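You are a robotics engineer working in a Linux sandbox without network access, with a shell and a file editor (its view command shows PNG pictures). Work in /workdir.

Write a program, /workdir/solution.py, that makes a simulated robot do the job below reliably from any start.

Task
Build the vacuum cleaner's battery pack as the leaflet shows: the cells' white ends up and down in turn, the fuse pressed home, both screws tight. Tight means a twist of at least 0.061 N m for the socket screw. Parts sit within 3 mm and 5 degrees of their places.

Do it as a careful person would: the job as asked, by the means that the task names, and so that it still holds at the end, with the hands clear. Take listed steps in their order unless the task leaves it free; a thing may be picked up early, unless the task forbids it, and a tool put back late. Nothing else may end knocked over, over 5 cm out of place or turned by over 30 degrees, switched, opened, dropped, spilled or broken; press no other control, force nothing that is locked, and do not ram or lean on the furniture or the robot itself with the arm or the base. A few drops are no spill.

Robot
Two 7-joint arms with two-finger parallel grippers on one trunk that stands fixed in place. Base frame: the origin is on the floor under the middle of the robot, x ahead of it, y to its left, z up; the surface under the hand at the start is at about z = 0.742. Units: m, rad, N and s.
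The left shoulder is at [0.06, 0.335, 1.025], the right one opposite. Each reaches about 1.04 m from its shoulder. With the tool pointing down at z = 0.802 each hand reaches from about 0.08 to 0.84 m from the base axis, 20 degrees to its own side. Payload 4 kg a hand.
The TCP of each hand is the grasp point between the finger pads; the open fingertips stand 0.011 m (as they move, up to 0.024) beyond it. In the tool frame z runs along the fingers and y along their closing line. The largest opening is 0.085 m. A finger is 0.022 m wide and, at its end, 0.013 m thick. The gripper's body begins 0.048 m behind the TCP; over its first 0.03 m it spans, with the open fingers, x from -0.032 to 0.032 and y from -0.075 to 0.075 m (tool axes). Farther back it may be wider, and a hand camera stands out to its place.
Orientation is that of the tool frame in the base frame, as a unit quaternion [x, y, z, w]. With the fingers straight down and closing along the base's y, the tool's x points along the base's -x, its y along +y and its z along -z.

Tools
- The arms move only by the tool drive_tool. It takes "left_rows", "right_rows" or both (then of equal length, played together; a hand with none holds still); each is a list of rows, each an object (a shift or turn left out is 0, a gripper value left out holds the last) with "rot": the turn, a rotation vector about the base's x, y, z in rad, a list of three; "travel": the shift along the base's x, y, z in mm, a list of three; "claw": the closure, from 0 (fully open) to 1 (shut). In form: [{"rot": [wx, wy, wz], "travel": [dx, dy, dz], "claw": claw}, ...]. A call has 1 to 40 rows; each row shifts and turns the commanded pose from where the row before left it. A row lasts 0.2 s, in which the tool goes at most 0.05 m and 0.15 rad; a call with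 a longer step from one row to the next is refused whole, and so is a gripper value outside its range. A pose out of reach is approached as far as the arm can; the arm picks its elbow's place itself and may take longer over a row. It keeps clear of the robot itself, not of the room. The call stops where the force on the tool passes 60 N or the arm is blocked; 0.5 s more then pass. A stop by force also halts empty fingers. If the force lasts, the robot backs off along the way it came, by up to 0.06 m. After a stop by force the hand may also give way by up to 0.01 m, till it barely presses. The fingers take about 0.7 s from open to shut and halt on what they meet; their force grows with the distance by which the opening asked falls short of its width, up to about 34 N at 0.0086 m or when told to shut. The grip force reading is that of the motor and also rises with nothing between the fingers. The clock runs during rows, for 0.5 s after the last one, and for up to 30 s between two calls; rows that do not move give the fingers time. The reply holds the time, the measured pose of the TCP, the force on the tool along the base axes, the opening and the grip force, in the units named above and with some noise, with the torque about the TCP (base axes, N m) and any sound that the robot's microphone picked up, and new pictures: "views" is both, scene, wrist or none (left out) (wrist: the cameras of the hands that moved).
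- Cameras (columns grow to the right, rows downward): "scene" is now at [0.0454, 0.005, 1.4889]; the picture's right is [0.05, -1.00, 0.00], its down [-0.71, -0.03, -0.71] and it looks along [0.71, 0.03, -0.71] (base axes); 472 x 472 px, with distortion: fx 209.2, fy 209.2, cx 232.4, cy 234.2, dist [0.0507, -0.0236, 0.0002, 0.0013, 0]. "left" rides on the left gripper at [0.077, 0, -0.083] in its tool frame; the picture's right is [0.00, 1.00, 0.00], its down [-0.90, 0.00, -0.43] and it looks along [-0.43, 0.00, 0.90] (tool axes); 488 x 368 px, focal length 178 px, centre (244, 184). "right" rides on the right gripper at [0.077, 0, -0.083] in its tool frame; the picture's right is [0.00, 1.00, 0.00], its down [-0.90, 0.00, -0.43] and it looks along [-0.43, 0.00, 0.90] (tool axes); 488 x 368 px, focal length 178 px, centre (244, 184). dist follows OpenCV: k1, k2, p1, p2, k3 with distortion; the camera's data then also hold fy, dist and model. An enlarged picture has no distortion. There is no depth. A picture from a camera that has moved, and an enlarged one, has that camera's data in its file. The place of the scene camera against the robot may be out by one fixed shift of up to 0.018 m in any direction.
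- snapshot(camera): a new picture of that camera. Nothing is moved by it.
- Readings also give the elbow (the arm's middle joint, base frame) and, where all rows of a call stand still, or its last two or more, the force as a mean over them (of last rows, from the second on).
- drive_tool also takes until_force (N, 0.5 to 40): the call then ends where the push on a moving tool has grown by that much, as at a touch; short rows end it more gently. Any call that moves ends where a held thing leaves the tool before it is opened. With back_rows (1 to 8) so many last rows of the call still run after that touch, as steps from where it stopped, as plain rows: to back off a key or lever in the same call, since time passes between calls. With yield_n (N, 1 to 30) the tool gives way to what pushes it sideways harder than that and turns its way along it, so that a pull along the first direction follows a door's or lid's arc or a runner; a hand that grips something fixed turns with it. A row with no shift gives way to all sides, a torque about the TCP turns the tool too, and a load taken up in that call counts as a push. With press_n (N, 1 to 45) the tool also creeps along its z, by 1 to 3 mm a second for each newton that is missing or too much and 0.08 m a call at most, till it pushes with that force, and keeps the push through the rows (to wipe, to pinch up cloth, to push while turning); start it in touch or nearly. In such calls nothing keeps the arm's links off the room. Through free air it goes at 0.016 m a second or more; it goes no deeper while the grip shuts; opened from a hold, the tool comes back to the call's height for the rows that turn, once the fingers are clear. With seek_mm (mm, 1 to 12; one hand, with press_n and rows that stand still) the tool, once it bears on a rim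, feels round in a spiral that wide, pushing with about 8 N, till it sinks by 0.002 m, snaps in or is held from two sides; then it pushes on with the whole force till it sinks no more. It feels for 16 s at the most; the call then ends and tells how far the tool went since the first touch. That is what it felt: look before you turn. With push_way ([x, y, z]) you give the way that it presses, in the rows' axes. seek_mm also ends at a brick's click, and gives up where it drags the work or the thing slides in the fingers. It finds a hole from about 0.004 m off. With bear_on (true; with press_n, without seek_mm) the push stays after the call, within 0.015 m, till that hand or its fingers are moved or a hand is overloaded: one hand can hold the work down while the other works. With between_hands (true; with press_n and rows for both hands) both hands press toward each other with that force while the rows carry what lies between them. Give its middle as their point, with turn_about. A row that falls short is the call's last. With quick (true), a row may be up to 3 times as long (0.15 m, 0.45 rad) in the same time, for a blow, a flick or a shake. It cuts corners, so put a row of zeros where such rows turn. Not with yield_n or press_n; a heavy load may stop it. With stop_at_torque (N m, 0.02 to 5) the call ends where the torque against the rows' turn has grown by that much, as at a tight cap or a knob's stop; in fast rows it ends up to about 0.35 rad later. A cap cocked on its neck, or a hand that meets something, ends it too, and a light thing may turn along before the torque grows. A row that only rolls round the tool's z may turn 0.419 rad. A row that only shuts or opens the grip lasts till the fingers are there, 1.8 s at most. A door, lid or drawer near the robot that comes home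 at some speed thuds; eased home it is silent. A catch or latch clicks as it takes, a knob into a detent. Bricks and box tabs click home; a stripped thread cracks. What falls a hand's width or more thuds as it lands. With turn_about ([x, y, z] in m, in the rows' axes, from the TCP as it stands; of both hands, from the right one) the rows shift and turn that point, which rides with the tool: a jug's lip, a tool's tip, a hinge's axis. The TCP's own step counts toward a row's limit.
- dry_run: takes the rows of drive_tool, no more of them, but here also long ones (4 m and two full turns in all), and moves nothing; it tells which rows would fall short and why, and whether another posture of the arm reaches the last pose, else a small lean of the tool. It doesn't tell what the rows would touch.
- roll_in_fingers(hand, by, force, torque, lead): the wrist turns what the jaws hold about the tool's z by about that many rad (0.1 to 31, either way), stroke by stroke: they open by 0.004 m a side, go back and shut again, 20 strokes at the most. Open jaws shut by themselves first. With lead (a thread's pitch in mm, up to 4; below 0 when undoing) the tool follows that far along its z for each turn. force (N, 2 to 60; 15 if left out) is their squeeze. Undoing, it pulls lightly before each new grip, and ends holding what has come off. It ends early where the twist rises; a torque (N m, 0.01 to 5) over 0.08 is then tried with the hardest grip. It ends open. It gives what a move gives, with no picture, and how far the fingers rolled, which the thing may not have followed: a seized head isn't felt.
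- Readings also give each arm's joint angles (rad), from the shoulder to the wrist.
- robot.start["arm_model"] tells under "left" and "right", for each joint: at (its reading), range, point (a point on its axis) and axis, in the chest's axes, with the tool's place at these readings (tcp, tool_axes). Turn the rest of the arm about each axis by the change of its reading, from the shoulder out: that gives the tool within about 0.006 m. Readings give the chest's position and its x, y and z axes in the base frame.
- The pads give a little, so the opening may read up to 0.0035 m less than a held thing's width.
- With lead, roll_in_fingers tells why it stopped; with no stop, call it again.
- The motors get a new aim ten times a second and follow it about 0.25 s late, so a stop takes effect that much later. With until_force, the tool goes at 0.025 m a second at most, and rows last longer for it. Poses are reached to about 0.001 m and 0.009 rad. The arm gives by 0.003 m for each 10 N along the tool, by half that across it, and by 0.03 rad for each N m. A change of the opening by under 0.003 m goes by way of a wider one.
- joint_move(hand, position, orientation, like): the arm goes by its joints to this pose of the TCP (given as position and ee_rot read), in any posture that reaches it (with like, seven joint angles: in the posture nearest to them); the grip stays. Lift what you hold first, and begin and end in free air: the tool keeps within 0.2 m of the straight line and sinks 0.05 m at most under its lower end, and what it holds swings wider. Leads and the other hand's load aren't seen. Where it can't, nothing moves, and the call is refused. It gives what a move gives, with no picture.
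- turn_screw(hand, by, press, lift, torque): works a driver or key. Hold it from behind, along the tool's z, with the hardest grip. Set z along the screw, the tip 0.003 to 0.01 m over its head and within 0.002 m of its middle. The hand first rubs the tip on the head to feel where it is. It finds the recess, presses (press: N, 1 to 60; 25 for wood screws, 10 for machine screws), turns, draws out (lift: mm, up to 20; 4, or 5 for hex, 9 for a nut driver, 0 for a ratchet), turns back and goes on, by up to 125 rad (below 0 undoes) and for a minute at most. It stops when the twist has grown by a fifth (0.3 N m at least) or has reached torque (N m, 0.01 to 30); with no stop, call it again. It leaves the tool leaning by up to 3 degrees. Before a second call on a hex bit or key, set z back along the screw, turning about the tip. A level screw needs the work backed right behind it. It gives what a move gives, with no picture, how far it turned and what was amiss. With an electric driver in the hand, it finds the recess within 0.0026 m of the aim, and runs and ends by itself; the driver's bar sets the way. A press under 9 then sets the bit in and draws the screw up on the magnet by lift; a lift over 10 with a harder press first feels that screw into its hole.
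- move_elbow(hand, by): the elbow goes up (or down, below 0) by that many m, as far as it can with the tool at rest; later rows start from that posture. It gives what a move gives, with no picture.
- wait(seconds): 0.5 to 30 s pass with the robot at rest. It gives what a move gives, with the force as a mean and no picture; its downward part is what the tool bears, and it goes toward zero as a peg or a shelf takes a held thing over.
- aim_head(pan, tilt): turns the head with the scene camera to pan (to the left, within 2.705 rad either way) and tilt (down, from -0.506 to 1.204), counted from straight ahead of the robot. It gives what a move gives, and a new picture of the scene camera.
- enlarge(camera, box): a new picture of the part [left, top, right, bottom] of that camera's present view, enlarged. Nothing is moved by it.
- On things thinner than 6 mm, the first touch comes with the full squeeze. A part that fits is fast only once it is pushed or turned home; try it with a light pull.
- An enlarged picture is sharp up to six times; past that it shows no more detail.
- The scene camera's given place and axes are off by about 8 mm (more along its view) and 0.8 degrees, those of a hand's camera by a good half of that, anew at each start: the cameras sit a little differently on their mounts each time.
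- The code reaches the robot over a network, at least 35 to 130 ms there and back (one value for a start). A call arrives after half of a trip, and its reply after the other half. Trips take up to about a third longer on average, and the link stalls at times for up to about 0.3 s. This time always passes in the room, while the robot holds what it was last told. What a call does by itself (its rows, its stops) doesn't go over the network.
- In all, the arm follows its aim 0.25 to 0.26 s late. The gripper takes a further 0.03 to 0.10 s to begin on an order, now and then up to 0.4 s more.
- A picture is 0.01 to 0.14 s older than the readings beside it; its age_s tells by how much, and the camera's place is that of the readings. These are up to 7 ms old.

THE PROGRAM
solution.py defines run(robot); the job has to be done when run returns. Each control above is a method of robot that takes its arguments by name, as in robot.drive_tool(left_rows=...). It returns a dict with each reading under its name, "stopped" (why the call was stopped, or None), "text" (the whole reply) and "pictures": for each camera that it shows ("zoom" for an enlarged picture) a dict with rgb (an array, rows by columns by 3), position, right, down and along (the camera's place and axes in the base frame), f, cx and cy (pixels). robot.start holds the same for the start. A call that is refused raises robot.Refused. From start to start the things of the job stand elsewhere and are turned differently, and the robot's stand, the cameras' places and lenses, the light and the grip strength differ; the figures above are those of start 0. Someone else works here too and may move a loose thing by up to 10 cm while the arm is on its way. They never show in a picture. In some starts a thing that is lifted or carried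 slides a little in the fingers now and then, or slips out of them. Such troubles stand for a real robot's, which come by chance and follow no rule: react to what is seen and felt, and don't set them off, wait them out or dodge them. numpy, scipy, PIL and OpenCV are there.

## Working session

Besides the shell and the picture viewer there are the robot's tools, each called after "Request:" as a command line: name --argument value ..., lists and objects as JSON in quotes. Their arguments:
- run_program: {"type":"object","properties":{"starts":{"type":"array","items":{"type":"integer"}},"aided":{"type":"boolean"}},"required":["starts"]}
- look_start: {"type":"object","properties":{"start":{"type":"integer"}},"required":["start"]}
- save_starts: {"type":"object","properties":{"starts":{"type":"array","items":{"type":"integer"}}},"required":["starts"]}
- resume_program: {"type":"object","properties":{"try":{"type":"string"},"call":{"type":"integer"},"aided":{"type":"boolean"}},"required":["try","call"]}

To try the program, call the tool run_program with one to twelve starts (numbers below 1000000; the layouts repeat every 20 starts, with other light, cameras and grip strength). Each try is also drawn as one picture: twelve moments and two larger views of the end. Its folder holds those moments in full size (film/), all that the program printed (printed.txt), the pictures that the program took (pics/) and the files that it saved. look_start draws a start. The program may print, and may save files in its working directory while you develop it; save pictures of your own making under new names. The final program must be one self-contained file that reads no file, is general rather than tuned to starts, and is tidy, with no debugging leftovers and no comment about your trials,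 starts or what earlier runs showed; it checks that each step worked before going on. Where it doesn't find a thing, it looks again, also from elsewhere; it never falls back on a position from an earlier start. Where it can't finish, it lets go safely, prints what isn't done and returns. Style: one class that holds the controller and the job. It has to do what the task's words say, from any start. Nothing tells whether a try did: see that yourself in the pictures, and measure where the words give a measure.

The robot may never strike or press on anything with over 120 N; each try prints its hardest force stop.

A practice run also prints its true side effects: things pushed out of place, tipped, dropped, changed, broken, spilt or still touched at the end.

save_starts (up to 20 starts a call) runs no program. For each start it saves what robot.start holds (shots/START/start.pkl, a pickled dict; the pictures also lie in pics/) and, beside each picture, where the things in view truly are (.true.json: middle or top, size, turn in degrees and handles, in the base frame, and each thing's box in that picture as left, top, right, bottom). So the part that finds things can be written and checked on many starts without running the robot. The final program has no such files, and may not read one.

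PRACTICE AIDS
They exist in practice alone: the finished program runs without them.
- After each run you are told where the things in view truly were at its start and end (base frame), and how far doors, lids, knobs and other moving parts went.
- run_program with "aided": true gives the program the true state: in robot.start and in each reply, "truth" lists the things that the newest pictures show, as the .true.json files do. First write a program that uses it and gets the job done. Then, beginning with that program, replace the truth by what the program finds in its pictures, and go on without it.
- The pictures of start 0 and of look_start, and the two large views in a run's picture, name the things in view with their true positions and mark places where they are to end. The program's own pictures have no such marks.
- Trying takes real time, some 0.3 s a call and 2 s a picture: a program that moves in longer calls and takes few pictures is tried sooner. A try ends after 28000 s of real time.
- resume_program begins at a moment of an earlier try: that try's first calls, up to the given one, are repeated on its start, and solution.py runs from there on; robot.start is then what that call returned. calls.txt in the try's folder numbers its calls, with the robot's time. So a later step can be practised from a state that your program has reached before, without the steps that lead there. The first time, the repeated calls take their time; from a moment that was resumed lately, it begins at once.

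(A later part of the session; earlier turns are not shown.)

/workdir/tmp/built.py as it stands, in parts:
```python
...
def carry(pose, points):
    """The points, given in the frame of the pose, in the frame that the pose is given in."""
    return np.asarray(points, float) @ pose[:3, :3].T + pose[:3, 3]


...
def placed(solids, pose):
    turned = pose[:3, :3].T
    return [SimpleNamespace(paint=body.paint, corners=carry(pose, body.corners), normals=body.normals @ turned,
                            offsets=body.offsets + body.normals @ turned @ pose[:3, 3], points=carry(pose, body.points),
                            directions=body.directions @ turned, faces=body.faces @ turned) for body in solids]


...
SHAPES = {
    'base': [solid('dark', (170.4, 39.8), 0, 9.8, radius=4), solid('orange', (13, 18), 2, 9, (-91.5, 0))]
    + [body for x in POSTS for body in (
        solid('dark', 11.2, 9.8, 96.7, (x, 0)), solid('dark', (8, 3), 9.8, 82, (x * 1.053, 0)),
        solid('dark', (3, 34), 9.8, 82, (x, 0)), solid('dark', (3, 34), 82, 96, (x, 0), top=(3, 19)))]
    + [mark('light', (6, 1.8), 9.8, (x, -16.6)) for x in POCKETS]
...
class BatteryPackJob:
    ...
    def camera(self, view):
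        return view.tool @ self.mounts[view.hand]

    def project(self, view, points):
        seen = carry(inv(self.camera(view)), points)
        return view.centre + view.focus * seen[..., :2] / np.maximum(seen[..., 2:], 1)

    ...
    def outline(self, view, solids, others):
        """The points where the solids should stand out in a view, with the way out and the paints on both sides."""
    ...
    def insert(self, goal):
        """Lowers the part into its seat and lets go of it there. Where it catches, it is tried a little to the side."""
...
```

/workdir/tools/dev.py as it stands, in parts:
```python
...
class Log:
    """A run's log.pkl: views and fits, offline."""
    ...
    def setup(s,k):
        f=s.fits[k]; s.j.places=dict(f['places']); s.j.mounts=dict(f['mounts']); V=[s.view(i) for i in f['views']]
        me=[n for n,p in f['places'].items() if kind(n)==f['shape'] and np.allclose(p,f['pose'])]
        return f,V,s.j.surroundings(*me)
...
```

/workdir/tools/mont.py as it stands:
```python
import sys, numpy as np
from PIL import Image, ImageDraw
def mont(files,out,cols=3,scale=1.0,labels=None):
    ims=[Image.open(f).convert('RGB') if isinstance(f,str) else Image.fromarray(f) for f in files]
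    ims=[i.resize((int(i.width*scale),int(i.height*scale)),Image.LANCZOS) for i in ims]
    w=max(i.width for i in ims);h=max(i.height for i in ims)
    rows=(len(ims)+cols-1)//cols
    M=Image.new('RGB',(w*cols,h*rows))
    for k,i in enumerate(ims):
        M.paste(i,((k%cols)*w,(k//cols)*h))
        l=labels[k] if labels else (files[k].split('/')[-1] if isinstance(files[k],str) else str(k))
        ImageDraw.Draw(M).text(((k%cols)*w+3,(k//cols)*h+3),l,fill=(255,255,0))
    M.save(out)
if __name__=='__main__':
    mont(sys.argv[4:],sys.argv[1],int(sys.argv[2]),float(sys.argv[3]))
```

```bash
cd /workdir; cat tools/dev.py tmp/u2.py tools/sub.py; cat exp/drop.py; nproc
```

```text
"""Offline harness: the job's vision on logged pictures."""
import os; os.environ["OMP_NUM_THREADS"]=os.environ["OPENBLAS_NUM_THREADS"]="1"
import pickle,sys,glob,time,numpy as np,cv2
sys.path.insert(0,'/workdir/tools')
from mont import mont
np.set_printoptions(precision=2,suppress=True,linewidth=200)
src=''.join(open(f).read() for f in sorted(glob.glob('/workdir/src/*.py')))
open('/workdir/tmp/built.py','w').write(src)
exec(compile(src,'/workdir/tmp/built.py','exec'))
TRUTH=pickle.load(open('/workdir/tmp/truth.pkl','rb'))
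NAMES={'lower carrier':'lower cell carrier','upper carrier':'upper cell carrier','board':'protection board','hood':'pack hood','base':'pack base','fuse':'pack fuse','screw':'socket screw','driver':'hex screwdriver','cell':'pack cell'}
def load(n,upto=None,tags=None):
    L=pickle.load(open(f'/workdir/data/{n}.pkl','rb'))
    j=BatteryPackJob(SimpleNamespace(start=L[0][2])); V={}
    V['start']=[j.develop(h,L[0][2]['pictures'][h]) for h in HANDS]
    for v,h in zip(V['start'],HANDS): v.rgb=L[0][2]['pictures'][h]['rgb']
    for t,h,r in L[1:upto]:
        if tags and t not in tags: continue
        j.readings=r; v=j.develop(h,r['pictures']['zoom']); v.rgb=r['pictures']['zoom']['rgb']; V.setdefault(t,[]).append(v)
    return j,V,L
def true(n,name,k=0):
    t=TRUTH[n]['things'][NAMES[name]][k]; c=np.array(t['centre'])*1000-[0,0,742]; return c,np.radians(t['yaw']),t
def true_base(n):
    c=true(n,'base')[0]; return shift(c[0],c[1]-7,0)@turn(z=-PI/2)
PCOL=dict(mat=(90,120,160),dark=(0,0,0),light=(255,255,255),green=(0,170,0),blue=(0,0,255),tan=(200,150,100),yellow=(255,255,0),red=(255,0,0),orange=(255,128,0))
def painted(v):
    o=sum(v.paints[p][...,None]*np.array(c,np.float32) for p,c in PCOL.items())+(1-sum(v.paints[p] for p in PCOL))[...,None]*np.array([255,0,255])
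    return o.clip(0,255).astype(np.uint8)
def mounted(n,upto=None,tags=None):
    j,V,L=load(n,upto,tags); j.mounts=dict(pickle.load(open('/workdir/tmp/mounts.pkl','rb'))[n]); j.places['base']=true_base(n); j.map_corner=true_base(n)[:2,3]+[-150,-470]; return j,V,L
def overlay(j,v,shape,pose,others=[],scale=2,crop=False,img=None):
    im=cv2.resize(v.rgb if img is None else img,None,fx=scale,fy=scale,interpolation=cv2.INTER_CUBIC)
    p,o,a,b=j.outline(v,placed(SHAPES[shape],pose),others+v.hands)
    if len(p):
        off,cl,_,px=j.edges(v,p,o,a,b,.8); uv=(j.project(v,p)+.5)*scale-.5
        for q,f,c,x in zip(uv,off,cl,px): cv2.circle(im,tuple(np.round(q*16).astype(int)),14,(0,255,0) if c>.5 and abs(f)<.4+.8*x else (255,0,255),-1,cv2.LINE_AA,4)
        if crop:
            c=(uv.min(0)+uv.max(0))/2; r=max(np.ptp(uv,axis=0)/[1.33,1])*.6+10; im=cv2.warpAffine(im,np.array([[184/r,0,244-c[0]*184/r],[0,184/r,184-c[1]*184/r]]),(488,368),flags=cv2.INTER_AREA)
    return im
def wire(j,v,solids,scale=1):
    im=cv2.resize(v.rgb,None,fx=scale,fy=scale)
    for b in solids:
        for q in (j.project(v,b.points)+.5)*scale-.5:
            if abs(q).max()<3000: cv2.circle(im,tuple(np.round(q*16).astype(int)),10,(0,255,0),-1,cv2.LINE_AA,4)
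    return im
FLAT=[10,10,.05,.001,.001,.3]
def true_pose(n,name,k=0):
    c,yaw,t=true(n,name,k)
    if name=='base': return true_base(n)
    if name=='fuse': return shift(c[0],c[1],2.5)@turn(z=yaw)@turn(x=PI/2)@shift(z=-9)
    if name=='cell': return shift(*c)@turn(z=yaw+PI/2)@turn(y=PI/2)@shift(z=-32.5)
    return shift(c[0],c[1],8 if name=='driver' else 0)@turn(z=yaw)
def world(n,tags=['survey']):
    j,V,L=mounted(n,tags=tags); j.places['jig']=j.places['base']; j.area=WORK_AREA+j.places['base'][:2,3]
    for sh in ['hood','board','upper carrier','lower carrier','fuse','driver']: j.places[sh]=true_pose(n,sh)
    j.places['stand']=shift(z=-8)@j.places['driver']; j.places['driver']=j.places['driver']@turn(z=PI/8)
    for k in range(6): j.places[f'cell {k+1}']=true_pose(n,'cell',k)
    for k in range(2): j.places[f'screw {k+1}']=true_pose(n,'screw',k)
    return j,V,L
class Log:
    """A run's log.pkl: views and fits, offline."""
    def __init__(s,run):
        s.dir=glob.glob(f'/workdir/runs/{run}*')[0] if not os.path.isdir(f'/workdir/runs/{run}') else f'/workdir/runs/{run}'
        s.L=pickle.load(open(s.dir+'/log.pkl','rb')); s.fits=s.L['fits']; s.pics=s.L['pics']
        s.j=j=BatteryPackJob(SimpleNamespace(start=s.pics[0]['readings'])); j.hues={h:x.copy() for h,x in s.L['hues'].items()}
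        j.places=dict(s.L['places']); j.clutter=s.L['clutter']; j.mounts=dict(s.fits[-1]['mounts']); j.area=WORK_AREA+j.places['base'][:2,3]
    def rgb(s,i): return cv2.imdecode(s.pics[i]['picture']['rgb'],1)
    def view(s,i):
        p=s.pics[i]; s.j.readings=p['readings']; s.j.reading_errors=p['errors']; rgb=s.rgb(i)
        v=s.j.develop(p['hand'],dict(p['picture'],rgb=rgb)); v.rgb=rgb; v.id=i; return v
    def setup(s,k):
        f=s.fits[k]; s.j.places=dict(f['places']); s.j.mounts=dict(f['mounts']); V=[s.view(i) for i in f['views']]
        me=[n for n,p in f['places'].items() if kind(n)==f['shape'] and np.allclose(p,f['pose'])]
        return f,V,s.j.surroundings(*me)
    def show(s,k,crop=False,pose=None):
        f,V,O=s.setup(k); return [overlay(s.j,v,f['shape'],f['result'] if pose is None else pose,O,scale=2 if crop else 1,crop=crop) for v in V]
import sys; sys.path.insert(0,'/workdir/tools')
from dev import *
ims=[];lab=[]
for a in sys.argv[1:]:
    run,ks=a.split(':'); g=Log(run)
    for k in map(int,ks.split(',')):
        o=g.show(k,crop=True); ims+=o; lab+=[f'{run} {k} q={g.fits[k]["q"]:.2f}']*len(o)
mont(ims,"/workdir/tmp/a.png",int(os.environ.get("C",4)),float(os.environ.get("S",.8)),lab)
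def sub(f,a,b,n=1):
    f='/workdir/'+f; s=open(f).read(); assert s.count(a)==n,(f,a,s.count(a)); open(f,'w').write(s.replace(a,b))

def run(robot):
    j=Dev(robot)
    def tell(tag,name,at):
        j.send('wait',seconds=4); T=[]
        for cam in ('scene','left','right'):
            t=j.send('snapshot',camera=cam)['truth']; T+=t['things'] if isinstance(t,dict) else t
        out={}
        for x in T:
            if x['name']==TRUE_NAMES[kind(name)]:
                c=np.array(x['centre'])*1000-j.origin
                if all(norm(c-carry(p,corners(SHAPES[kind(n)])).mean(0))>14 for n,p in j.places.items() if kind(n)==kind(name)) and all(norm(c-o)>3 for o in old): out[tuple(c)]=f"{c-at} tilt {x['tilt']} yaw {x['yaw']}"
        old.extend(map(np.array,out)); j.note('DROP',tag,name,list(out.values()))
    old=[]
    try:
        j.survey(); k=int(abs(j.places['base'][0,3]+j.places['hood'][1,3]))
        for i,name in enumerate(CELLS+['screw 1','fuse','screw 2','upper carrier','lower carrier','board','hood','driver']):
            try:
                if name=='driver': goals=[j.places[name]]
                else: goals=[j.places[name]]
                plan=j.plan(name,goals,30)
                if plan.cost>150: j.note('skip',name); continue
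                j.pick(name,plan.pick); L=j.load; h=L.hand
                places=j.free_places('cell 1') if False else None
                load,j.load=j.load,None; j.places['hood ']=j.places.get('hood',shift())
                taken=np.uint8(j.clutter>0)|np.uint8(j.heights(j.surroundings())>0); del j.places['hood ']; j.load=load
                for o in old: taken[tuple(j.cells_of_map(o[None]).T)]=1
                room=cv2.distanceTransform(np.pad(1-taken,1),cv2.DIST_L2,5)[1:-1,1:-1]
                spots=np.mgrid[0:201:10,-200:300:10].reshape(2,-1).T+j.places['base'][:2,3]; spot=spots[room[tuple(j.cells_of_map(spots).T)].argmax()]
                tool=j.hand_at(h,[*spot,200]); height=180; tag='high'
                if kind(name)=='cell':
                    lean=(0.78,1.3)[(i//2+k)%2] ; height=(180,35)[i%2]; tag=f'lean {lean} h {height}'
                    tool=shift(*spot,200)@turn(z=-SIDE[h]*PI/2)@DOWN@turn(y=lean)
                    if lean>1: tool=shift(*spot,200)@turn(z=-SIDE[h]*PI/2)@DOWN@turn(y=.2); tag=f'flat h {height}'
                tool=shift(z=height-carry(tool@L.pose,corners(SHAPES[kind(name)]))[:,2].min())@tool
                j.stand_by(OTHER[h],spot); j.travel(h,tool); at=carry(j.pose(h)@L.pose,corners(SHAPES[kind(name)])).mean(0)*[1,1,0]
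                j.load=None; j.set_opening(h,L.grasp.width+5); tell(tag,name,at)
                j.move(h,j.within_reach(h,j.raised(h,j.pose(h))))
            except Setback as e: j.note('SETBACK',name,e); j.load=None; j.let_go('left',60); j.let_go('right',60)
    except Exception: traceback.print_exc()
    j.save()
2
```

```bash
cd /workdir; ls runs | tail -12; grep -n -A200 'STEP tighten' runs/022_start6/log.txt | cut -c1-220 | head -130
```

```text
020_start1
020_start17
020_start3
020_start5
021_start11
021_start3
021_start6
021_start9
022_start11
022_start3
022_start6
022_start8
62:[132 t=268 r=532] STEP tighten screw 1
63-[132 t=268 r=532] VARIANT 12 5.24 0
64-[132 t=268 r=533]   plan driver 6.5 left 5 left 5 ()
65-[136 t=280 r=544]   fit 25 pick driver q=0.67 d [-2.1  1.7  0. ] [-0.  -0.1  3.7] err [-0.5  1.  -0.5] foot 0.0 tilt 0.1/1
66-[136 t=280 r=544]   fit 26 pick driver q=0.67 d [-2.2  1.6  0. ] [-0.  -0.1 -6. ] err [-0.5  1.  -0.5] foot 0.0 tilt 0.1/1
67-[136 t=280 r=544]   fit 27 pick driver q=0.67 d [-2.5  1.6 -0. ] [ -0.  -0. -12.] err [-0.9  1.  -0.5] foot 0.0 tilt 0.0/1
68-[147 t=293 r=555]   grip driver left 23.2 [2.2, -0.1, 0.5]
69-[153 t=302 r=572]   fit 28 measure_hold driver q=0.65 d [0.2 0.  0.8] [-0.4  0.2 -0.6] err [0.1 0.5 0.1] foot 0.9 tilt 7.1/6
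70-[153 t=302 r=572]   fit 29 measure_hold driver q=0.65 d [ 0.2 -0.  -5.2] [-0.4  0.3 -0.6] err [0.1 0.6 0.1] foot 0.9 tilt 7.2/6
71-[153 t=302 r=573]   fit 30 measure_hold driver q=0.65 d [0.2 0.  6.8] [-0.4  0.2 -0.6] err [0.1 0.5 0.1] foot 0.9 tilt 7.1/6
72-[153 t=302 r=574]   fit 31 measure_hold driver q=0.65 d [-4.8  0.   0.8] [-0.4  0.3 -0.5] err [0.1 0.6 0.1] foot 0.9 tilt 7.2/6
73-[153 t=302 r=574]   fit 32 measure_hold driver q=0.65 d [ 5.2 -0.   0.8] [-0.4  0.2 -0.6] err [0.1 0.5 0.1] foot 0.9 tilt 7.1/6
74-[153 t=302 r=575]   fit 33 measure_hold driver q=0.31 d [-2.6 -0.3 -6.7] [-0.5 -0.8  0. ] err [-0.3 -2.1 -5.7] foot -5.0 tilt 6.2/6
75-[153 t=302 r=575]   fit 34 measure_hold driver q=0.20 d [ 0.2 -0.3 -5.7] [-0.7 -1.1  0.1] err [ -0.4   1.1 -12.3] foot -11.7 tilt 5.8/6
76-[161 t=316 r=593]   TEXT snapshot None taken
77-[161 t=316 r=593]   S start tip [ -0.8   0.9 112.2] tw 2.49 [-0.3, -0.1, -0.5] -0.04  hood 99/0 screw [0.5 1.1] top 109 yaw -68 tilt 0 drv foot 112 yaw -9 tilt 2
78-[163 t=318 r=599]   TEXT snapshot None taken
79-[163 t=318 r=599]   S down tip [ -0.   -0.2 108.6] tw 2.49 [-1.8, 1.0, 12.8] 0.0  hood 100/0 screw [0.5 1.1] top 109 yaw -68 tilt 0 drv foot 108 yaw -9 tilt 1
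80-[165 t=326 r=635]   TEXT snapshot None taken
81-[165 t=326 r=635]   S stroke None tip [  0.8  -0.4 107.7] tw -2.31 [-0.1, -0.2, 11.5] 0.02  hood 100/0 screw [1.5 0.1] top 108 yaw -6 tilt 0 drv foot 108 yaw 50 tilt 2
82-[168 t=329 r=645]   TEXT snapshot None taken
83-[168 t=329 r=645]   S lifted tip [ -1.5  -0.1 107.2] tw -2.28 [0.3, -1.8, -0.1] 0.02  hood 99/0 screw [0.5 1.1] top 108 yaw -4 tilt 0 drv foot 107 yaw 53 tilt 1
84-[174 t=339 r=661]   S down tip [  0.1   0.1 107.9] tw 1.89 [-0.1, -0.4, 12.6] -0.02 
85-[176 t=348 r=696]   TEXT snapshot None taken
86-[176 t=348 r=696]   S stroke None tip [  1.1  -0.8 107.1] tw -2.49 [-1.3, -0.2, 11.1] 0.03  hood 100/0 screw [1.5 0.1] top 108 yaw 59 tilt 0 drv foot 107 yaw 53 tilt 2
87-[183 t=359 r=717]   S down tip [  0.2  -0.6 107.3] tw 2.00 [-1.6, -0.8, 14.2] 0.0 
88-[185 t=368 r=757]   TEXT snapshot None taken
89-[185 t=368 r=757]   S stroke None tip [  1.3  -1.2 106.6] tw -2.42 [-0.2, -0.2, 10.7] 0.04  hood 99/0 screw [1.5 0.1] top 107 yaw 123 tilt 0 drv foot 107 yaw 55 tilt 1
90-[192 t=379 r=780]   S down tip [ -0.2   1.4 103.6] tw 2.03 [-2.3, -0.6, 13.6] -0.01 
91-[194 t=387 r=821]   TEXT snapshot None taken
92-[194 t=387 r=821]   S stroke None tip [ -0.6  -0.7 103.2] tw -2.38 [-1.3, 0.1, 10.1] -0.01  hood 100/0 screw [1.5 0.1] top 106 yaw -174 tilt 0 drv foot 103 yaw 58 tilt 1
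93-[197 t=390 r=833]   TEXT snapshot None taken
94-[197 t=390 r=833]   S lifted tip [ -0.9   0.3 103.1] tw -2.35 [0.4, -1.6, -0.8] 0.0  hood 100/0 screw [1.5 1.1] top 107 yaw -172 tilt 0 drv foot 103 yaw 60 tilt 1
95-[203 t=400 r=851]   S down tip [  0.7   0.3 105.9] tw 2.08 [-1.1, -0.4, 12.6] 0.03 
96-[205 t=409 r=895]   TEXT snapshot None taken
97-[205 t=409 r=895]   S stroke None tip [  1.4  -0.4 105.4] tw -2.34 [-1.6, 0.1, 11.7] 0.0  hood 100/0 screw [1.5 1.1] top 106 yaw -110 tilt 0 drv foot 105 yaw 60 tilt 1
98-[212 t=420 r=917]   S down tip [ -0.2   1.5 102.4] tw 2.12 [0.3, 1.1, 7.6] -0.02 
99-[214 t=429 r=961]   TEXT snapshot None taken
100-[214 t=429 r=961]   S stroke None tip [ -0.1  -0.4 101.7] tw -2.29 [-2.1, -0.3, 12.5] -0.01  hood 100/0 screw [1.5 1.1] top 105 yaw -47 tilt 0 drv foot 102 yaw 62 tilt 1
101-[221 t=440 r=983]   S down tip [  0.5  -0.6 104.6] tw 2.15 [0.1, -0.8, 12.3] -0.03 
102-[223 t=449 r=1026]   TEXT snapshot None taken
103-[223 t=449 r=1026]   S stroke None tip [  1.1  -0.7 103.9] tw -2.25 [-0.2, 0.4, 10.5] 0.0  hood 99/0 screw [1.5 0.1] top 104 yaw 17 tilt 0 drv foot 104 yaw 64 tilt 2
104-[230 t=460 r=1047]   S down tip [  0.2   0.7 101.1] tw 2.19 [-1.4, 1.0, 8.3] -0.02 
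105-[231 t=464 r=1060]   TEXT drive_tool stopped in row 13 (left hand): the torque grew by the amount asked; the commanded pose is now the measured one 
106-[232 t=464 r=1062]   TEXT snapshot None taken
107-[232 t=464 r=1062]   S stroke stopped in row 13 (left hand): the torqu tip [  2.1   0.6 101. ] tw 0.86 [-0.2, 0.1, 1.3] 0.01  hood 99/0 screw [0.5 0.1] top 104 yaw -79 tilt 0 drv foot 101 yaw -90 tilt 1
108-[233 t=465 r=1065]   S held tip [  2.3   0.8 101. ] tw 0.86 [-0.8, -0.3, 0.2] 0.02 
109-[235 t=468 r=1069]   S back tip [  2.3   0.8 101. ] tw 0.88 [-1.0, -0.1, -0.3] 0.01 
110-[237 t=470 r=1074]   S back tip [  2.2   0.6 101. ] tw 0.90 [-0.6, -0.9, -1.1] -0.06 
111-[239 t=472 r=1078]   S back tip [  2.5   1.  100.9] tw 0.93 [-0.2, 0.3, 0.3] 0.0 
112-[242 t=474 r=1082]   TEXT snapshot None taken
113-[242 t=474 r=1082]   S up tip [  2.8   1.  104. ] tw 0.93 [0.6, 0.2, -1.1] 0.0  hood 99/0 screw [1.5 0.1] top 104 yaw -79 tilt 0 drv foot 104 yaw -85 tilt 1
114-[245 t=477 r=1086]   TEXT snapshot None taken
115-[245 t=477 r=1086]   S up tip [  2.7   0.9 105.9] tw 0.94 [0.2, -0.1, -0.4] 0.02  hood 99/0 screw [1.5 0.1] top 104 yaw -79 tilt 0 drv foot 106 yaw -85 tilt 1
116-[248 t=479 r=1089]   TEXT snapshot None taken
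117-[248 t=479 r=1089]   S up tip [  2.3   1.  108.6] tw 0.94 [0.6, 0.4, 0.0] 0.0  hood 99/0 screw [1.5 0.1] top 104 yaw -79 tilt 0 drv foot 109 yaw -85 tilt 1
118-[250 t=481 r=1092]   TEXT snapshot None taken
119-[250 t=481 r=1092]   S end tip [  2.3   1.3 123.3] tw 0.96 [-0.5, -0.8, -1.2] 0.04  hood 99/0 screw [1.5 0.1] top 104 yaw -79 tilt 0 drv foot 123 yaw -85 tilt 1
120:[250 t=481 r=1092] STEP tighten screw 2
121-[250 t=481 r=1092] VARIANT 8 4.8 0
122-[250 t=481 r=1093]   plan driver 1.61 left 5 left 5 ()
123-[254 t=484 r=1101]   fit 35 measure_hold driver q=0.66 d [ 0.2 -0.1 -0.1] [0.4 0.7 0. ] err [-0.1 -0.  -0.3] foot 0.2 tilt 0.8/1
124-[254 t=484 r=1101]   fit 36 measure_hold driver q=0.66 d [ 0.1 -0.1 -6.1] [0.4 0.7 0. ] err [-0.1 -0.  -0.3] foot 0.2 tilt 0.8/1
125-[254 t=484 r=1102]   fit 37 measure_hold driver q=0.67 d [ 0.2 -0.2  5.9] [ 0.4  0.7 -0. ] err [-0.1 -0.1 -0.3] foot 0.2 tilt 0.8/1
126-[254 t=484 r=1102]   fit 38 measure_hold driver q=0.66 d [-4.8 -0.1 -0.1] [ 0.4  0.7 -0. ] err [-0.1 -0.  -0.3] foot 0.2 tilt 0.8/1
127-[254 t=484 r=1102]   fit 39 measure_hold driver q=0.66 d [ 5.2 -0.1 -0.2] [0.4 0.7 0. ] err [-0.1 -0.1 -0.3] foot 0.2 tilt 0.8/1
128-[254 t=484 r=1103]   fit 40 measure_hold driver q=0.31 d [ 0.6  0.  -6.5] [ 0.6 -4.7  0.1] err [-0.3 -2.9 -6.9] foot -6.3 tilt 4.7/1
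129-[254 t=484 r=1103]   fit 41 measure_hold driver q=0.20 d [-2.7  0.  -0.3] [0.6 1.2 0.3] err [ -0.4  -2.4 -19.1] foot -18.6 tilt 1.4/1
130-[262 t=497 r=1118]   TEXT snapshot None taken
131-[262 t=497 r=1118]   S start tip [  0.    0.1 112.5] tw 2.45 [-0.1, 0.5, -0.7] 0.0  hood 99/0 screw [ 1.6 -0.5] top 109 yaw -154 tilt 0 drv foot 112 yaw -4 tilt 2
132-[264 t=498 r=1121]   TEXT snapshot None taken
133-[264 t=498 r=1121]   S down tip [  1.   -0.5 108.7] tw 2.44 [-1.3, -0.2, 10.4] 0.02  hood 99/0 screw [ 1.6 -0.5] top 109 yaw -154 tilt 0 drv foot 108 yaw -4 tilt 2
134-[266 t=506 r=1139]   TEXT snapshot None taken
135-[266 t=506 r=1139]   S stroke None tip [  0.6  -2.  108. ] tw -1.62 [-0.3, 0.2, 6.0] -0.02  hood 99/0 screw [ 1.6 -0.5] top 108 yaw -68 tilt 0 drv foot 108 yaw 81 tilt 2
136-[269 t=509 r=1144]   TEXT snapshot None taken
137-[269 t=509 r=1144]   S lifted tip [ -1.2  -0.6 110.1] tw -1.58 [0.4, 0.4, -0.3] -0.01  hood 99/0 screw [ 1.6 -0.5] top 109 yaw -66 tilt 0 drv foot 110 yaw 83 tilt 1
138-[275 t=519 r=1157]   S down tip [  0.3  -0.6 108.1] tw 2.44 [-0.8, -0.9, 7.7] 0.0 
139-[277 t=527 r=1175]   TEXT snapshot None taken
140-[277 t=527 r=1175]   S stroke None tip [  1.1  -1.8 107.6] tw -1.62 [-2.1, -0.4, 6.5] -0.03  hood 99/0 screw [ 1.6 -0.5] top 108 yaw 20 tilt 0 drv foot 107 yaw 83 tilt 1
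141-[284 t=538 r=1191]   S down tip [  0.8  -0.3 107.4] tw 2.47 [-2.4, -0.3, 9.7] 0.01 
142-[286 t=545 r=1211]   TEXT snapshot None taken
143-[286 t=545 r=1211]   S stroke None tip [  0.8  -1.3 107. ] tw -1.58 [-1.0, -0.8, 6.8] 0.0  hood 99/0 screw [ 1.6 -0.5] top 107 yaw 108 tilt 0 drv foot 107 yaw 86 tilt 2
144-[293 t=556 r=1226]   S down tip [  0.5   1.5 107. ] tw 2.52 [-1.8, -0.4, 10.5] -0.02 
145-[295 t=564 r=1246]   TEXT snapshot None taken
146-[295 t=564 r=1246]   S stroke None tip [  0.3  -1.5 106.3] tw -1.55 [-0.3, -2.5, 8.0] -0.03  hood 99/0 screw [ 0.6 -0.5] top 107 yaw -163 tilt 0 drv foot 106 yaw 88 tilt 1
147-[298 t=567 r=1251]   TEXT snapshot None taken
148-[298 t=567 r=1251]   S lifted tip [ -0.3   0.2 108.5] tw -1.51 [1.0, 0.0, -0.7] 0.01  hood 99/0 screw [ 0.6 -0.5] top 107 yaw -161 tilt 0 drv foot 108 yaw 90 tilt 1
149-[304 t=576 r=1265]   S down tip [  0.8   0.4 106.4] tw 2.50 [-0.8, 0.6, 9.9] -0.02 
150-[306 t=584 r=1287]   TEXT snapshot None taken
151-[306 t=584 r=1287]   S stroke None tip [  0.3  -1.  105.8] tw -1.55 [-0.5, 0.0, 7.9] 0.0  hood 99/0 screw [ 1.6 -0.5] top 106 yaw -75 tilt 0 drv foot 106 yaw 90 tilt 1
152-[313 t=597 r=1304]   S down tip [  0.2   0.2 105.7] tw 2.54 [0.1, 0.3, 8.1] 0.03 
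153-[315 t=605 r=1327]   TEXT snapshot None taken
154-[315 t=605 r=1327]   S stroke None tip [  0.3  -1.4 105.3] tw -1.51 [-0.4, 0.5, 6.4] -0.02  hood 99/0 screw [ 0.6 -0.5] top 105 yaw 15 tilt 0 drv foot 105 yaw 93 tilt 1
155-[322 t=616 r=1344]   S down tip [  1.4   0.2 105.3] tw 2.57 [-0.9, 0.2, 7.0] -0.01 
156-[324 t=624 r=1368]   TEXT snapshot None taken
157-[324 t=624 r=1368]   S stroke None tip [  0.7  -0.8 104.7] tw -1.48 [-0.2, 0.4, 8.2] -0.02  hood 99/0 screw [1.6 0.5] top 105 yaw 103 tilt 0 drv foot 104 yaw 95 tilt 1
158-[331 t=634 r=1383]   S down tip [  1.4  -0.2 104.8] tw 2.62 [-1.9, 0.9, 10.5] 0.01 
159-[333 t=642 r=1407]   TEXT snapshot None taken
160-[333 t=642 r=1407]   S stroke None tip [  1.2  -1.1 104. ] tw -1.44 [-1.2, 1.1, 7.3] 0.03  hood 99/0 screw [1.6 0.5] top 104 yaw -154 tilt 0 drv foot 104 yaw 97 tilt 1
161-[340 t=653 r=1422]   S down tip [  1.   -0.8 104. ] tw 2.63 [-0.8, 1.0, 7.0] 0.01 
162-[341 t=661 r=1440]   TEXT drive_tool stopped in row 35 (left hand): the torque grew by the amount asked; the commanded pose is now the measured one 
163-[342 t=661 r=1442]   TEXT snapshot None taken
164-[342 t=661 r=1442]   S stroke stopped in row 35 (left hand): the torqu tip [  1.   -2.9 101.2] tw -1.10 [-0.2, 0.2, 1.4] 0.0  hood 99/0 screw [ 0.6 -0.5] top 104 yaw -170 tilt 0 drv foot 101 yaw 120 tilt 1
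165-[343 t=662 r=1444]   S held tip [  1.1  -2.9 101.1] tw -1.10 [-0.1, -0.1, 1.6] 0.0 
166-[346 t=665 r=1450]   TEXT snapshot None taken
167-[346 t=665 r=1450]   S more tip [  1.2  -3.  101.1] tw -1.17 [-1.2, -0.2, 5.6] 0.03  hood 99/0 screw [ 0.6 -0.5] top 104 yaw -170 tilt 0 drv foot 101 yaw 116 tilt 1
168-[349 t=667 r=1456]   TEXT snapshot None taken
169-[349 t=667 r=1456]   S more tip [  1.   -3.3 100.9] tw -1.24 [-1.5, 1.2, 7.3] 0.12  hood 99/0 screw [ 0.6 -0.5] top 104 yaw -174 tilt 0 drv foot 101 yaw 111 tilt 0
170-[352 t=670 r=1463]   TEXT snapshot None taken
171-[352 t=670 r=1463]   S more tip [  1.   -3.3 100.9] tw -1.31 [-1.7, 0.8, 7.8] 0.17  hood 99/0 screw [ 1.6 -0.5] top 104 yaw -178 tilt 0 drv foot 101 yaw 107 tilt 0
172-[355 t=673 r=1470]   TEXT snapshot None taken
173-[355 t=673 r=1470]   S more tip [  1.3  -3.6 101. ] tw -1.38 [-2.1, 0.9, 8.3] 0.16  hood 100/0 screw [ 1.6 -0.5] top 104 yaw 177 tilt 0 drv foot 101 yaw 102 tilt 0
174-[358 t=675 r=1476]   TEXT snapshot None taken
175-[358 t=675 r=1476]   S more tip [  1.   -3.6 101.1] tw -1.45 [-2.3, 0.4, 8.1] 0.18  hood 100/0 screw [ 1.6 -0.5] top 104 yaw 173 tilt 0 drv foot 101 yaw 98 tilt 0
176-[361 t=678 r=1484]   TEXT snapshot None taken
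177-[361 t=678 r=1484]   S more tip [  0.9  -3.5 101.1] tw -1.52 [-3.2, 1.3, 8.4] 0.18  hood 100/0 screw [ 1.6 -0.5] top 104 yaw 168 tilt 0 drv foot 101 yaw 93 tilt 0
178-[364 t=680 r=1491]   TEXT snapshot None taken
179-[364 t=680 r=1491]   S more tip [  0.7  -3.5 101.3] tw -1.59 [-2.4, 1.1, 8.2] 0.27  hood 100/0 screw [ 1.6 -0.5] top 104 yaw 164 tilt 0 drv foot 101 yaw 89 tilt 0
180-[367 t=683 r=1499]   TEXT snapshot None taken
181-[367 t=683 r=1499]   S more tip [  0.6  -3.7 101.2] tw -1.66 [-2.0, 0.7, 6.8] 0.26  hood 100/0 screw [ 1.6 -0.5] top 104 yaw 160 tilt 0 drv foot 101 yaw 85 tilt 0
182-[370 t=686 r=1507]   TEXT snapshot None taken
183-[370 t=686 r=1507]   S more tip [  0.9  -3.3 101.5] tw -1.73 [-1.4, 0.7, 7.9] 0.24  hood 100/0 screw [ 1.6 -0.5] top 104 yaw 155 tilt 0 drv foot 101 yaw 80 tilt 0
184-[373 t=688 r=1514]   TEXT snapshot None taken
185-[373 t=688 r=1514]   S more tip [  0.8  -3.3 101.3] tw -1.79 [-1.7, 1.5, 5.6] 0.32  hood 100/0 screw [ 1.6 -1.5] top 104 yaw 151 tilt 0 drv foot 101 yaw 75 tilt 0
186-[376 t=691 r=1522]   TEXT snapshot None taken
187-[376 t=691 r=1522]   S more tip [  1.   -2.6 101.3] tw -1.86 [0.0, 1.6, 5.1] 0.36  hood 100/0 screw [ 1.6 -0.5] top 104 yaw 147 tilt 0 drv foot 101 yaw 71 tilt 0
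188-[379 t=694 r=1530]   TEXT snapshot None taken
189-[379 t=694 r=1530]   S more tip [  1.1  -2.9 101.3] tw -1.93 [-1.5, 2.0, 7.0] 0.33  hood 100/0 screw [ 1.6 -1.5] top 104 yaw 142 tilt 0 drv foot 101 yaw 67 tilt 0
190-[382 t=696 r=1538]   TEXT snapshot None taken
191-[382 t=696 r=1538]   S more tip [  1.   -2.8 101.3] tw -2.00 [-1.8, 1.1, 7.4] 0.29  hood 100/0 screw [ 1.6 -1.5] top 104 yaw 138 tilt 0 drv foot 101 yaw 62 tilt 0
```

```bash
cd /workdir; C=4 S=1 timeout 200 python tmp/u2.py 022_start6:28,35 022_start8:24,31 021_start3:104,111
```

```text
(no output)
```

View /workdir/tmp/a.png

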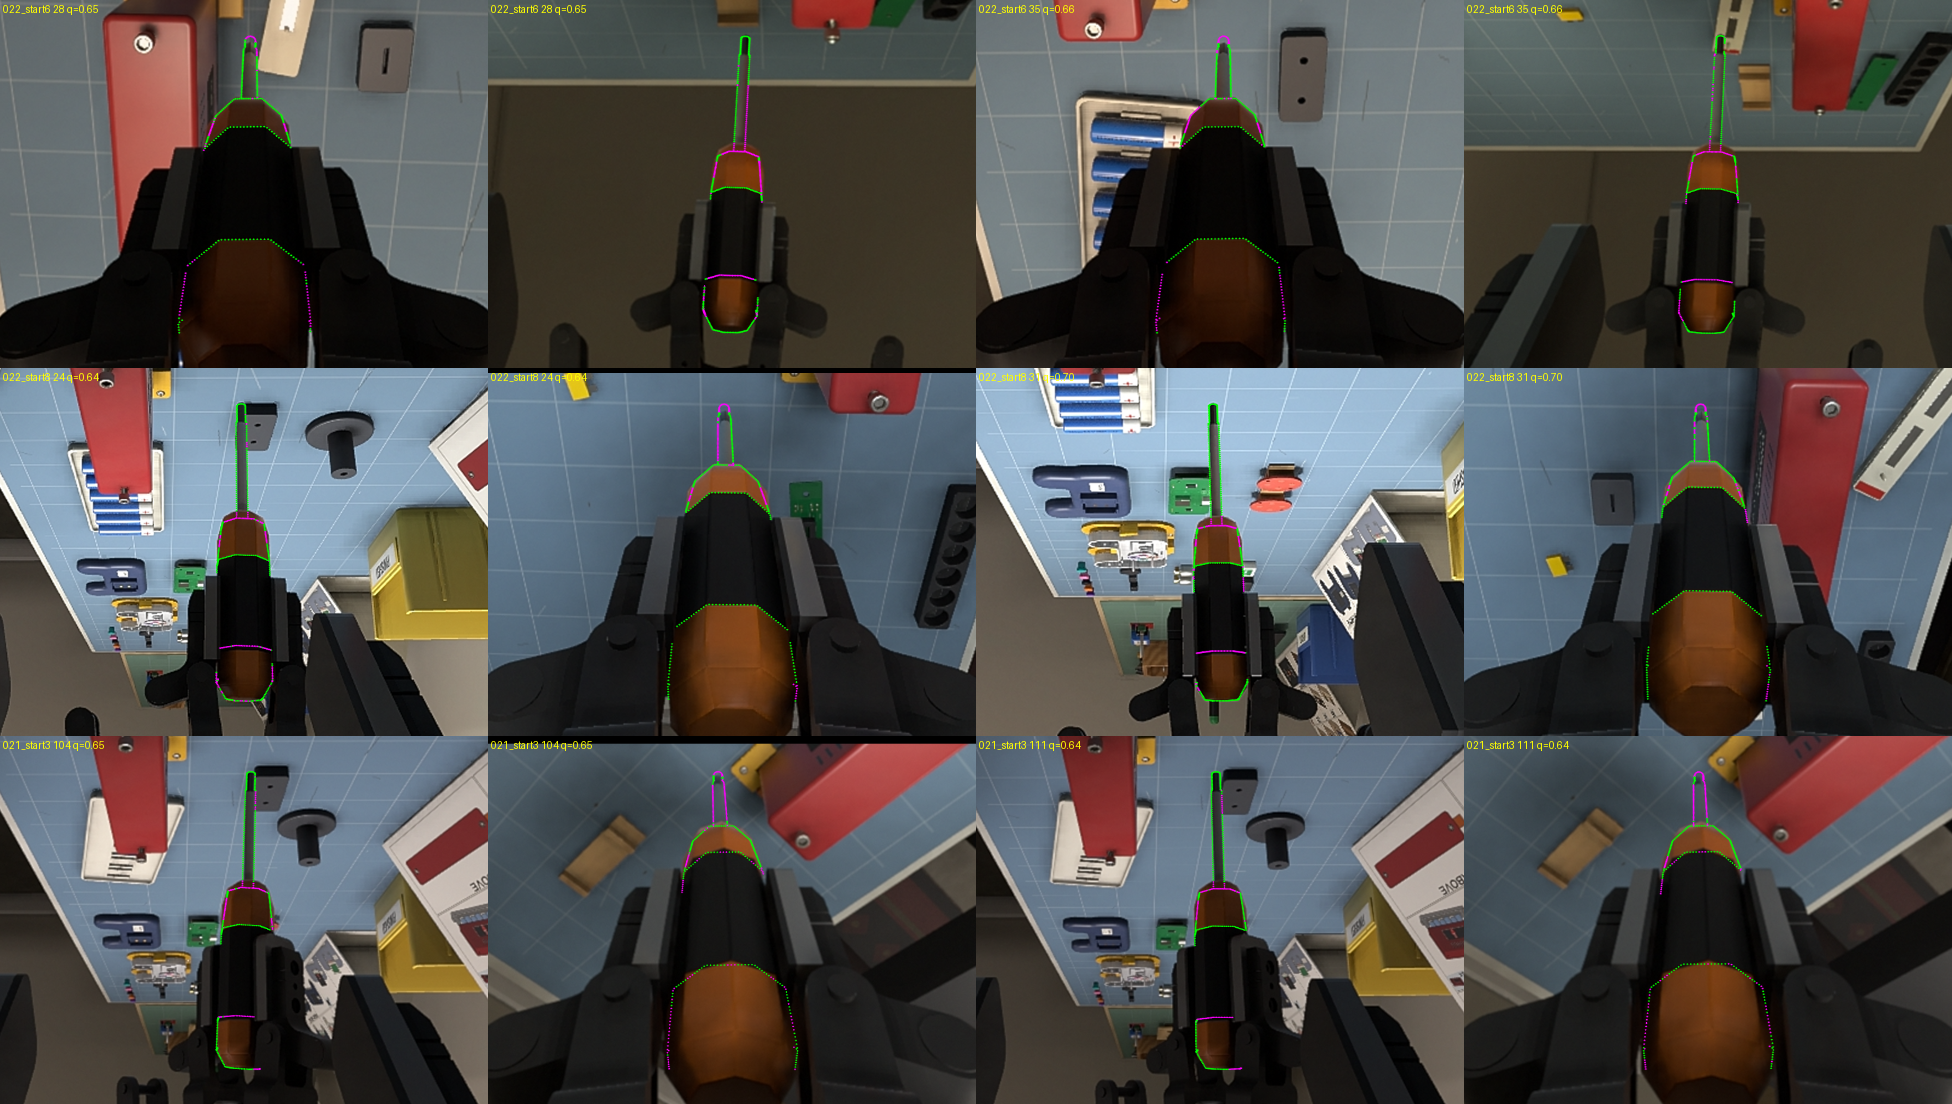

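```bash
cd /workdir; cat > tmp/u7.py <<'E'
import sys; sys.path.insert(0,'/workdir/tools')
from dev import *
ims=[];lab=[]
for a in sys.argv[1:]:
    run,ks=a.split(':'); g=Log(run)
    for k in map(int,ks.split(',')):
        f,V,O=g.setup(k); P=f['result']
        for v in V:
            for z,r in ((8,22),(72,30)):
                c=g.j.project(v,carry(P,[0,0,z])); d=norm(carry(P,[0,0,z])-g.j.camera(v)[:3,3]); s=200/(r*v.focus/d)
                M=np.array([[s,0,200-c[0]*s],[0,s,200-c[1]*s]]); im=cv2.warpAffine((255*(v.rgb/255.)**.7).astype(np.uint8),M,(400,400),flags=cv2.INTER_CUBIC)
                p,o,a_,b=g.j.outline(v,placed(SHAPES['driver'],P),O+v.hands)
                for q in g.j.project(v,p)*s+M[:,2]: cv2.circle(im,tuple(np.round(q*16).astype(int)),14,(0,255,0),-1,cv2.LINE_AA,4)
                ims.append(im); lab.append(f'{run} {k} {v.hand} px={d/v.focus:.2f}')
mont(ims,"/workdir/tmp/a.png",4,1,lab)
E
timeout 200 python tmp/u7.py 022_start6:35 022_start8:31 021_start3:104; cat tools/dims.py
```

```text
exec(open('/workdir/tools/dev.py').read())
from scipy.spatial import cKDTree
MODELS={
'hood':(dict(L=170,W=40,r=4,H=89,c=2.5,i=2,d=5.6,x=75),lambda L,W,r,H,c,i,d,x:[solid('red',(L,W),0,H-c,radius=r),solid('red',(L,W),H-c,H,top=(L-2*i,W-2*i),radius=r)]+[mark('dark',d,H,(s*x,0)) for s in(-1,1)],['H','c']),
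'driver':(dict(z1=62,d1=15,z2=80,z3=122,z4=138,D=23.4,dt=16,D2=22),lambda z1,d1,z2,z3,z4,D,dt,D2:[solid('dark',D2,z2,z3,top=D,facets=1),solid('orange',d1,z1,z2,top=D2,facets=1),solid('orange',D,z3,z4,facets=1),solid('orange',D,z4,145,top=dt,facets=1)],[]),
'upper carrier':(dict(L=130,W=25,H=10.4,r=2.5,a=7.3,b=23,x=-59.2,p1=-46,p2=36,d=3.5),lambda L,W,H,r,a,b,x,p1,p2,d:[solid('metal',d,H,17,(p1,0)),solid('metal',d,H,17,(p2,0)),solid('light',(L,W),0,H,radius=r),mark('red',(a,b),H,(x,0))],['H']),
'lower carrier':(dict(L=130,W=25,H=13,r=2.5),lambda L,W,H,r:[solid('dark',(L,W),0,H,radius=r)],[]),
'board':(dict(L=112,W=24,t=1.6,a=12,b=20,h=9.6,x=48.3,a2=24,b2=12,h2=8.6,x2=-14.7,p1=-45.5,p2=36.5,d=4.5),lambda L,W,t,a,b,h,x,a2,b2,h2,x2,p1,p2,d:[mark('mat',d,t,(p1,0)),mark('mat',d,t,(p2,0)),solid('green',(L,W),0,t),solid('light',(a,b),t,h,(x,0)),solid('dark',(a2,b2),t,h2,(x2,0))],['t','h','h2']),
'base':(dict(L=170,W=40,r=5,H=10,d=10.6,T=96.7,f=34,z=84,ft=10,px=75,y=-16.3,m=6,n=1.5,rib=9),lambda L,W,r,H,d,T,f,z,ft,px,y,m,n,rib:[solid('dark',(L,W),0,H,radius=r)]+[b for x in(-px,px) for b in (solid('dark',d,H,T,(x,0)),solid('dark',(3,f),H,z,(x,0)),solid('dark',(3,f),z,96,(x,0),top=(3,ft)),solid('dark',(rib,3),H,z,(x+np.sign(x)*rib/2,0)))]+[mark('light',(m,n),H,(x,y)) for x in POCKETS]+[mark('light',(n,m),H,(x,y)) for x in POCKETS[::2]],[]),
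'cell':(dict(D=18,c=51),lambda D,c:[solid('blue',D,0,c),solid('light',D,c,65)],[]),
'fuse':(dict(L=19,T=5,z=6,H=18,b=5,x=4.5),lambda L,T,z,H,b,x:[solid('yellow',(L,T),z,H)]+[solid('metal',(b,.8),0,z,(s*x,0)) for s in(-1,1)],['T']),
'screw':(dict(D=7.6,H=21),lambda D,H:[mark('light',D,H)],[]),
}
data={}
for n in (0,1,2,3,5,7,8,9,10,12,14,16):
    j,V,L=mounted(n,tags=[NAMES[a] for a in sys.argv[1:]]+['survey']*('driver' in sys.argv))
    for vs in V.values():
        for v in vs: v.paints={k:(p*255).astype(np.uint8) for k,p in v.paints.items()}; del v.rgb
    keep={}
    for name in sys.argv[1:]:
        if name=='board' and n in(0,4,6,11,13,15,19): continue
        keep[name]=V[NAMES[name]][:2]+(V['survey'][1::2] if name=='driver' else [])
    j.robot=j.readings=None; data[n]=(j,keep)
_s=sample
def sample(i,p): return _s(i,p)/255 if i.dtype==np.uint8 else _s(i,p)
for name in sys.argv[1:]:
    par,make,fixed=MODELS[name]; keys=[k for k in par if k not in fixed]; poses={n:true_pose(n,name) for n in data}
    if name=='driver': poses={n:p@turn(z=PI/8) for n,p in poses.items()}
    for it,w in enumerate((4,2.5,1.5,1,1)):
        SHAPES[name]=make(**par); p0=np.vstack([b.points for b in SHAPES[name]]); J=[]
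        for k in keys:
            for e in(1e-4,-1e-4):
                p1=np.vstack([b.points for b in make(**dict(par,**{k:par[k]+e}))])
                if len(p1)==len(p0): break
            J.append((p1-p0)/e)
        J=np.stack(J,-1); tree=cKDTree(p0); A=np.eye(len(keys))*3.; B=np.zeros(len(keys)); Q=[]
        for n,(j,keep) in data.items():
            if name not in keep: continue
            P,q=j.fit(name,poses[n],keep[name],[],FLAT,span=4 if it==0 else 1.5); poses[n]=P; Q.append(q); rows=[]
            for v in keep[name]:
                p,o,a,b=j.outline(v,placed(SHAPES[name],P),[])
                if not len(p): continue
                off,cl,px=j.edges(v,p,o,a,b,w); i=tree.query(carry(inv(P),p))[1]
                wt=np.sqrt(cl/(1+(off/(.4*w+.3*px))**2)**2/(.2+.4*px)**2/6)
                rows.append(np.c_[np.einsum('nk,nkp->np',o@P[:3,:3],J[i]),o[:,:2],np.cross(p-P[:3,3],o)[:,2],off]*wt[:,None])
            R=np.vstack(rows); M=R.T@R; k=len(keys); S=M[:k]-M[:k,k:k+3]@np.linalg.solve(M[k:k+3,k:k+3]+np.eye(3)*1e-3,M[k:k+3]); A+=S[:,:k]; B+=S[:,-1]
        for k,d in zip(keys,np.linalg.solve(A,B)): par[k]+=d
    print(name,{k:round(float(v),2) for k,v in par.items()},'q',np.round([min(Q),np.median(Q)],2))
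    D=np.array([np.r_[step_between(true_pose(n,name),poses[n])[0][:2],np.degrees(step_between(true_pose(n,name),poses[n])[1][2])] for n in data if name in data[n][1]]); print('   err mean',D.mean(0),'sd',D.std(0),'max',abs(D).max(0))
```

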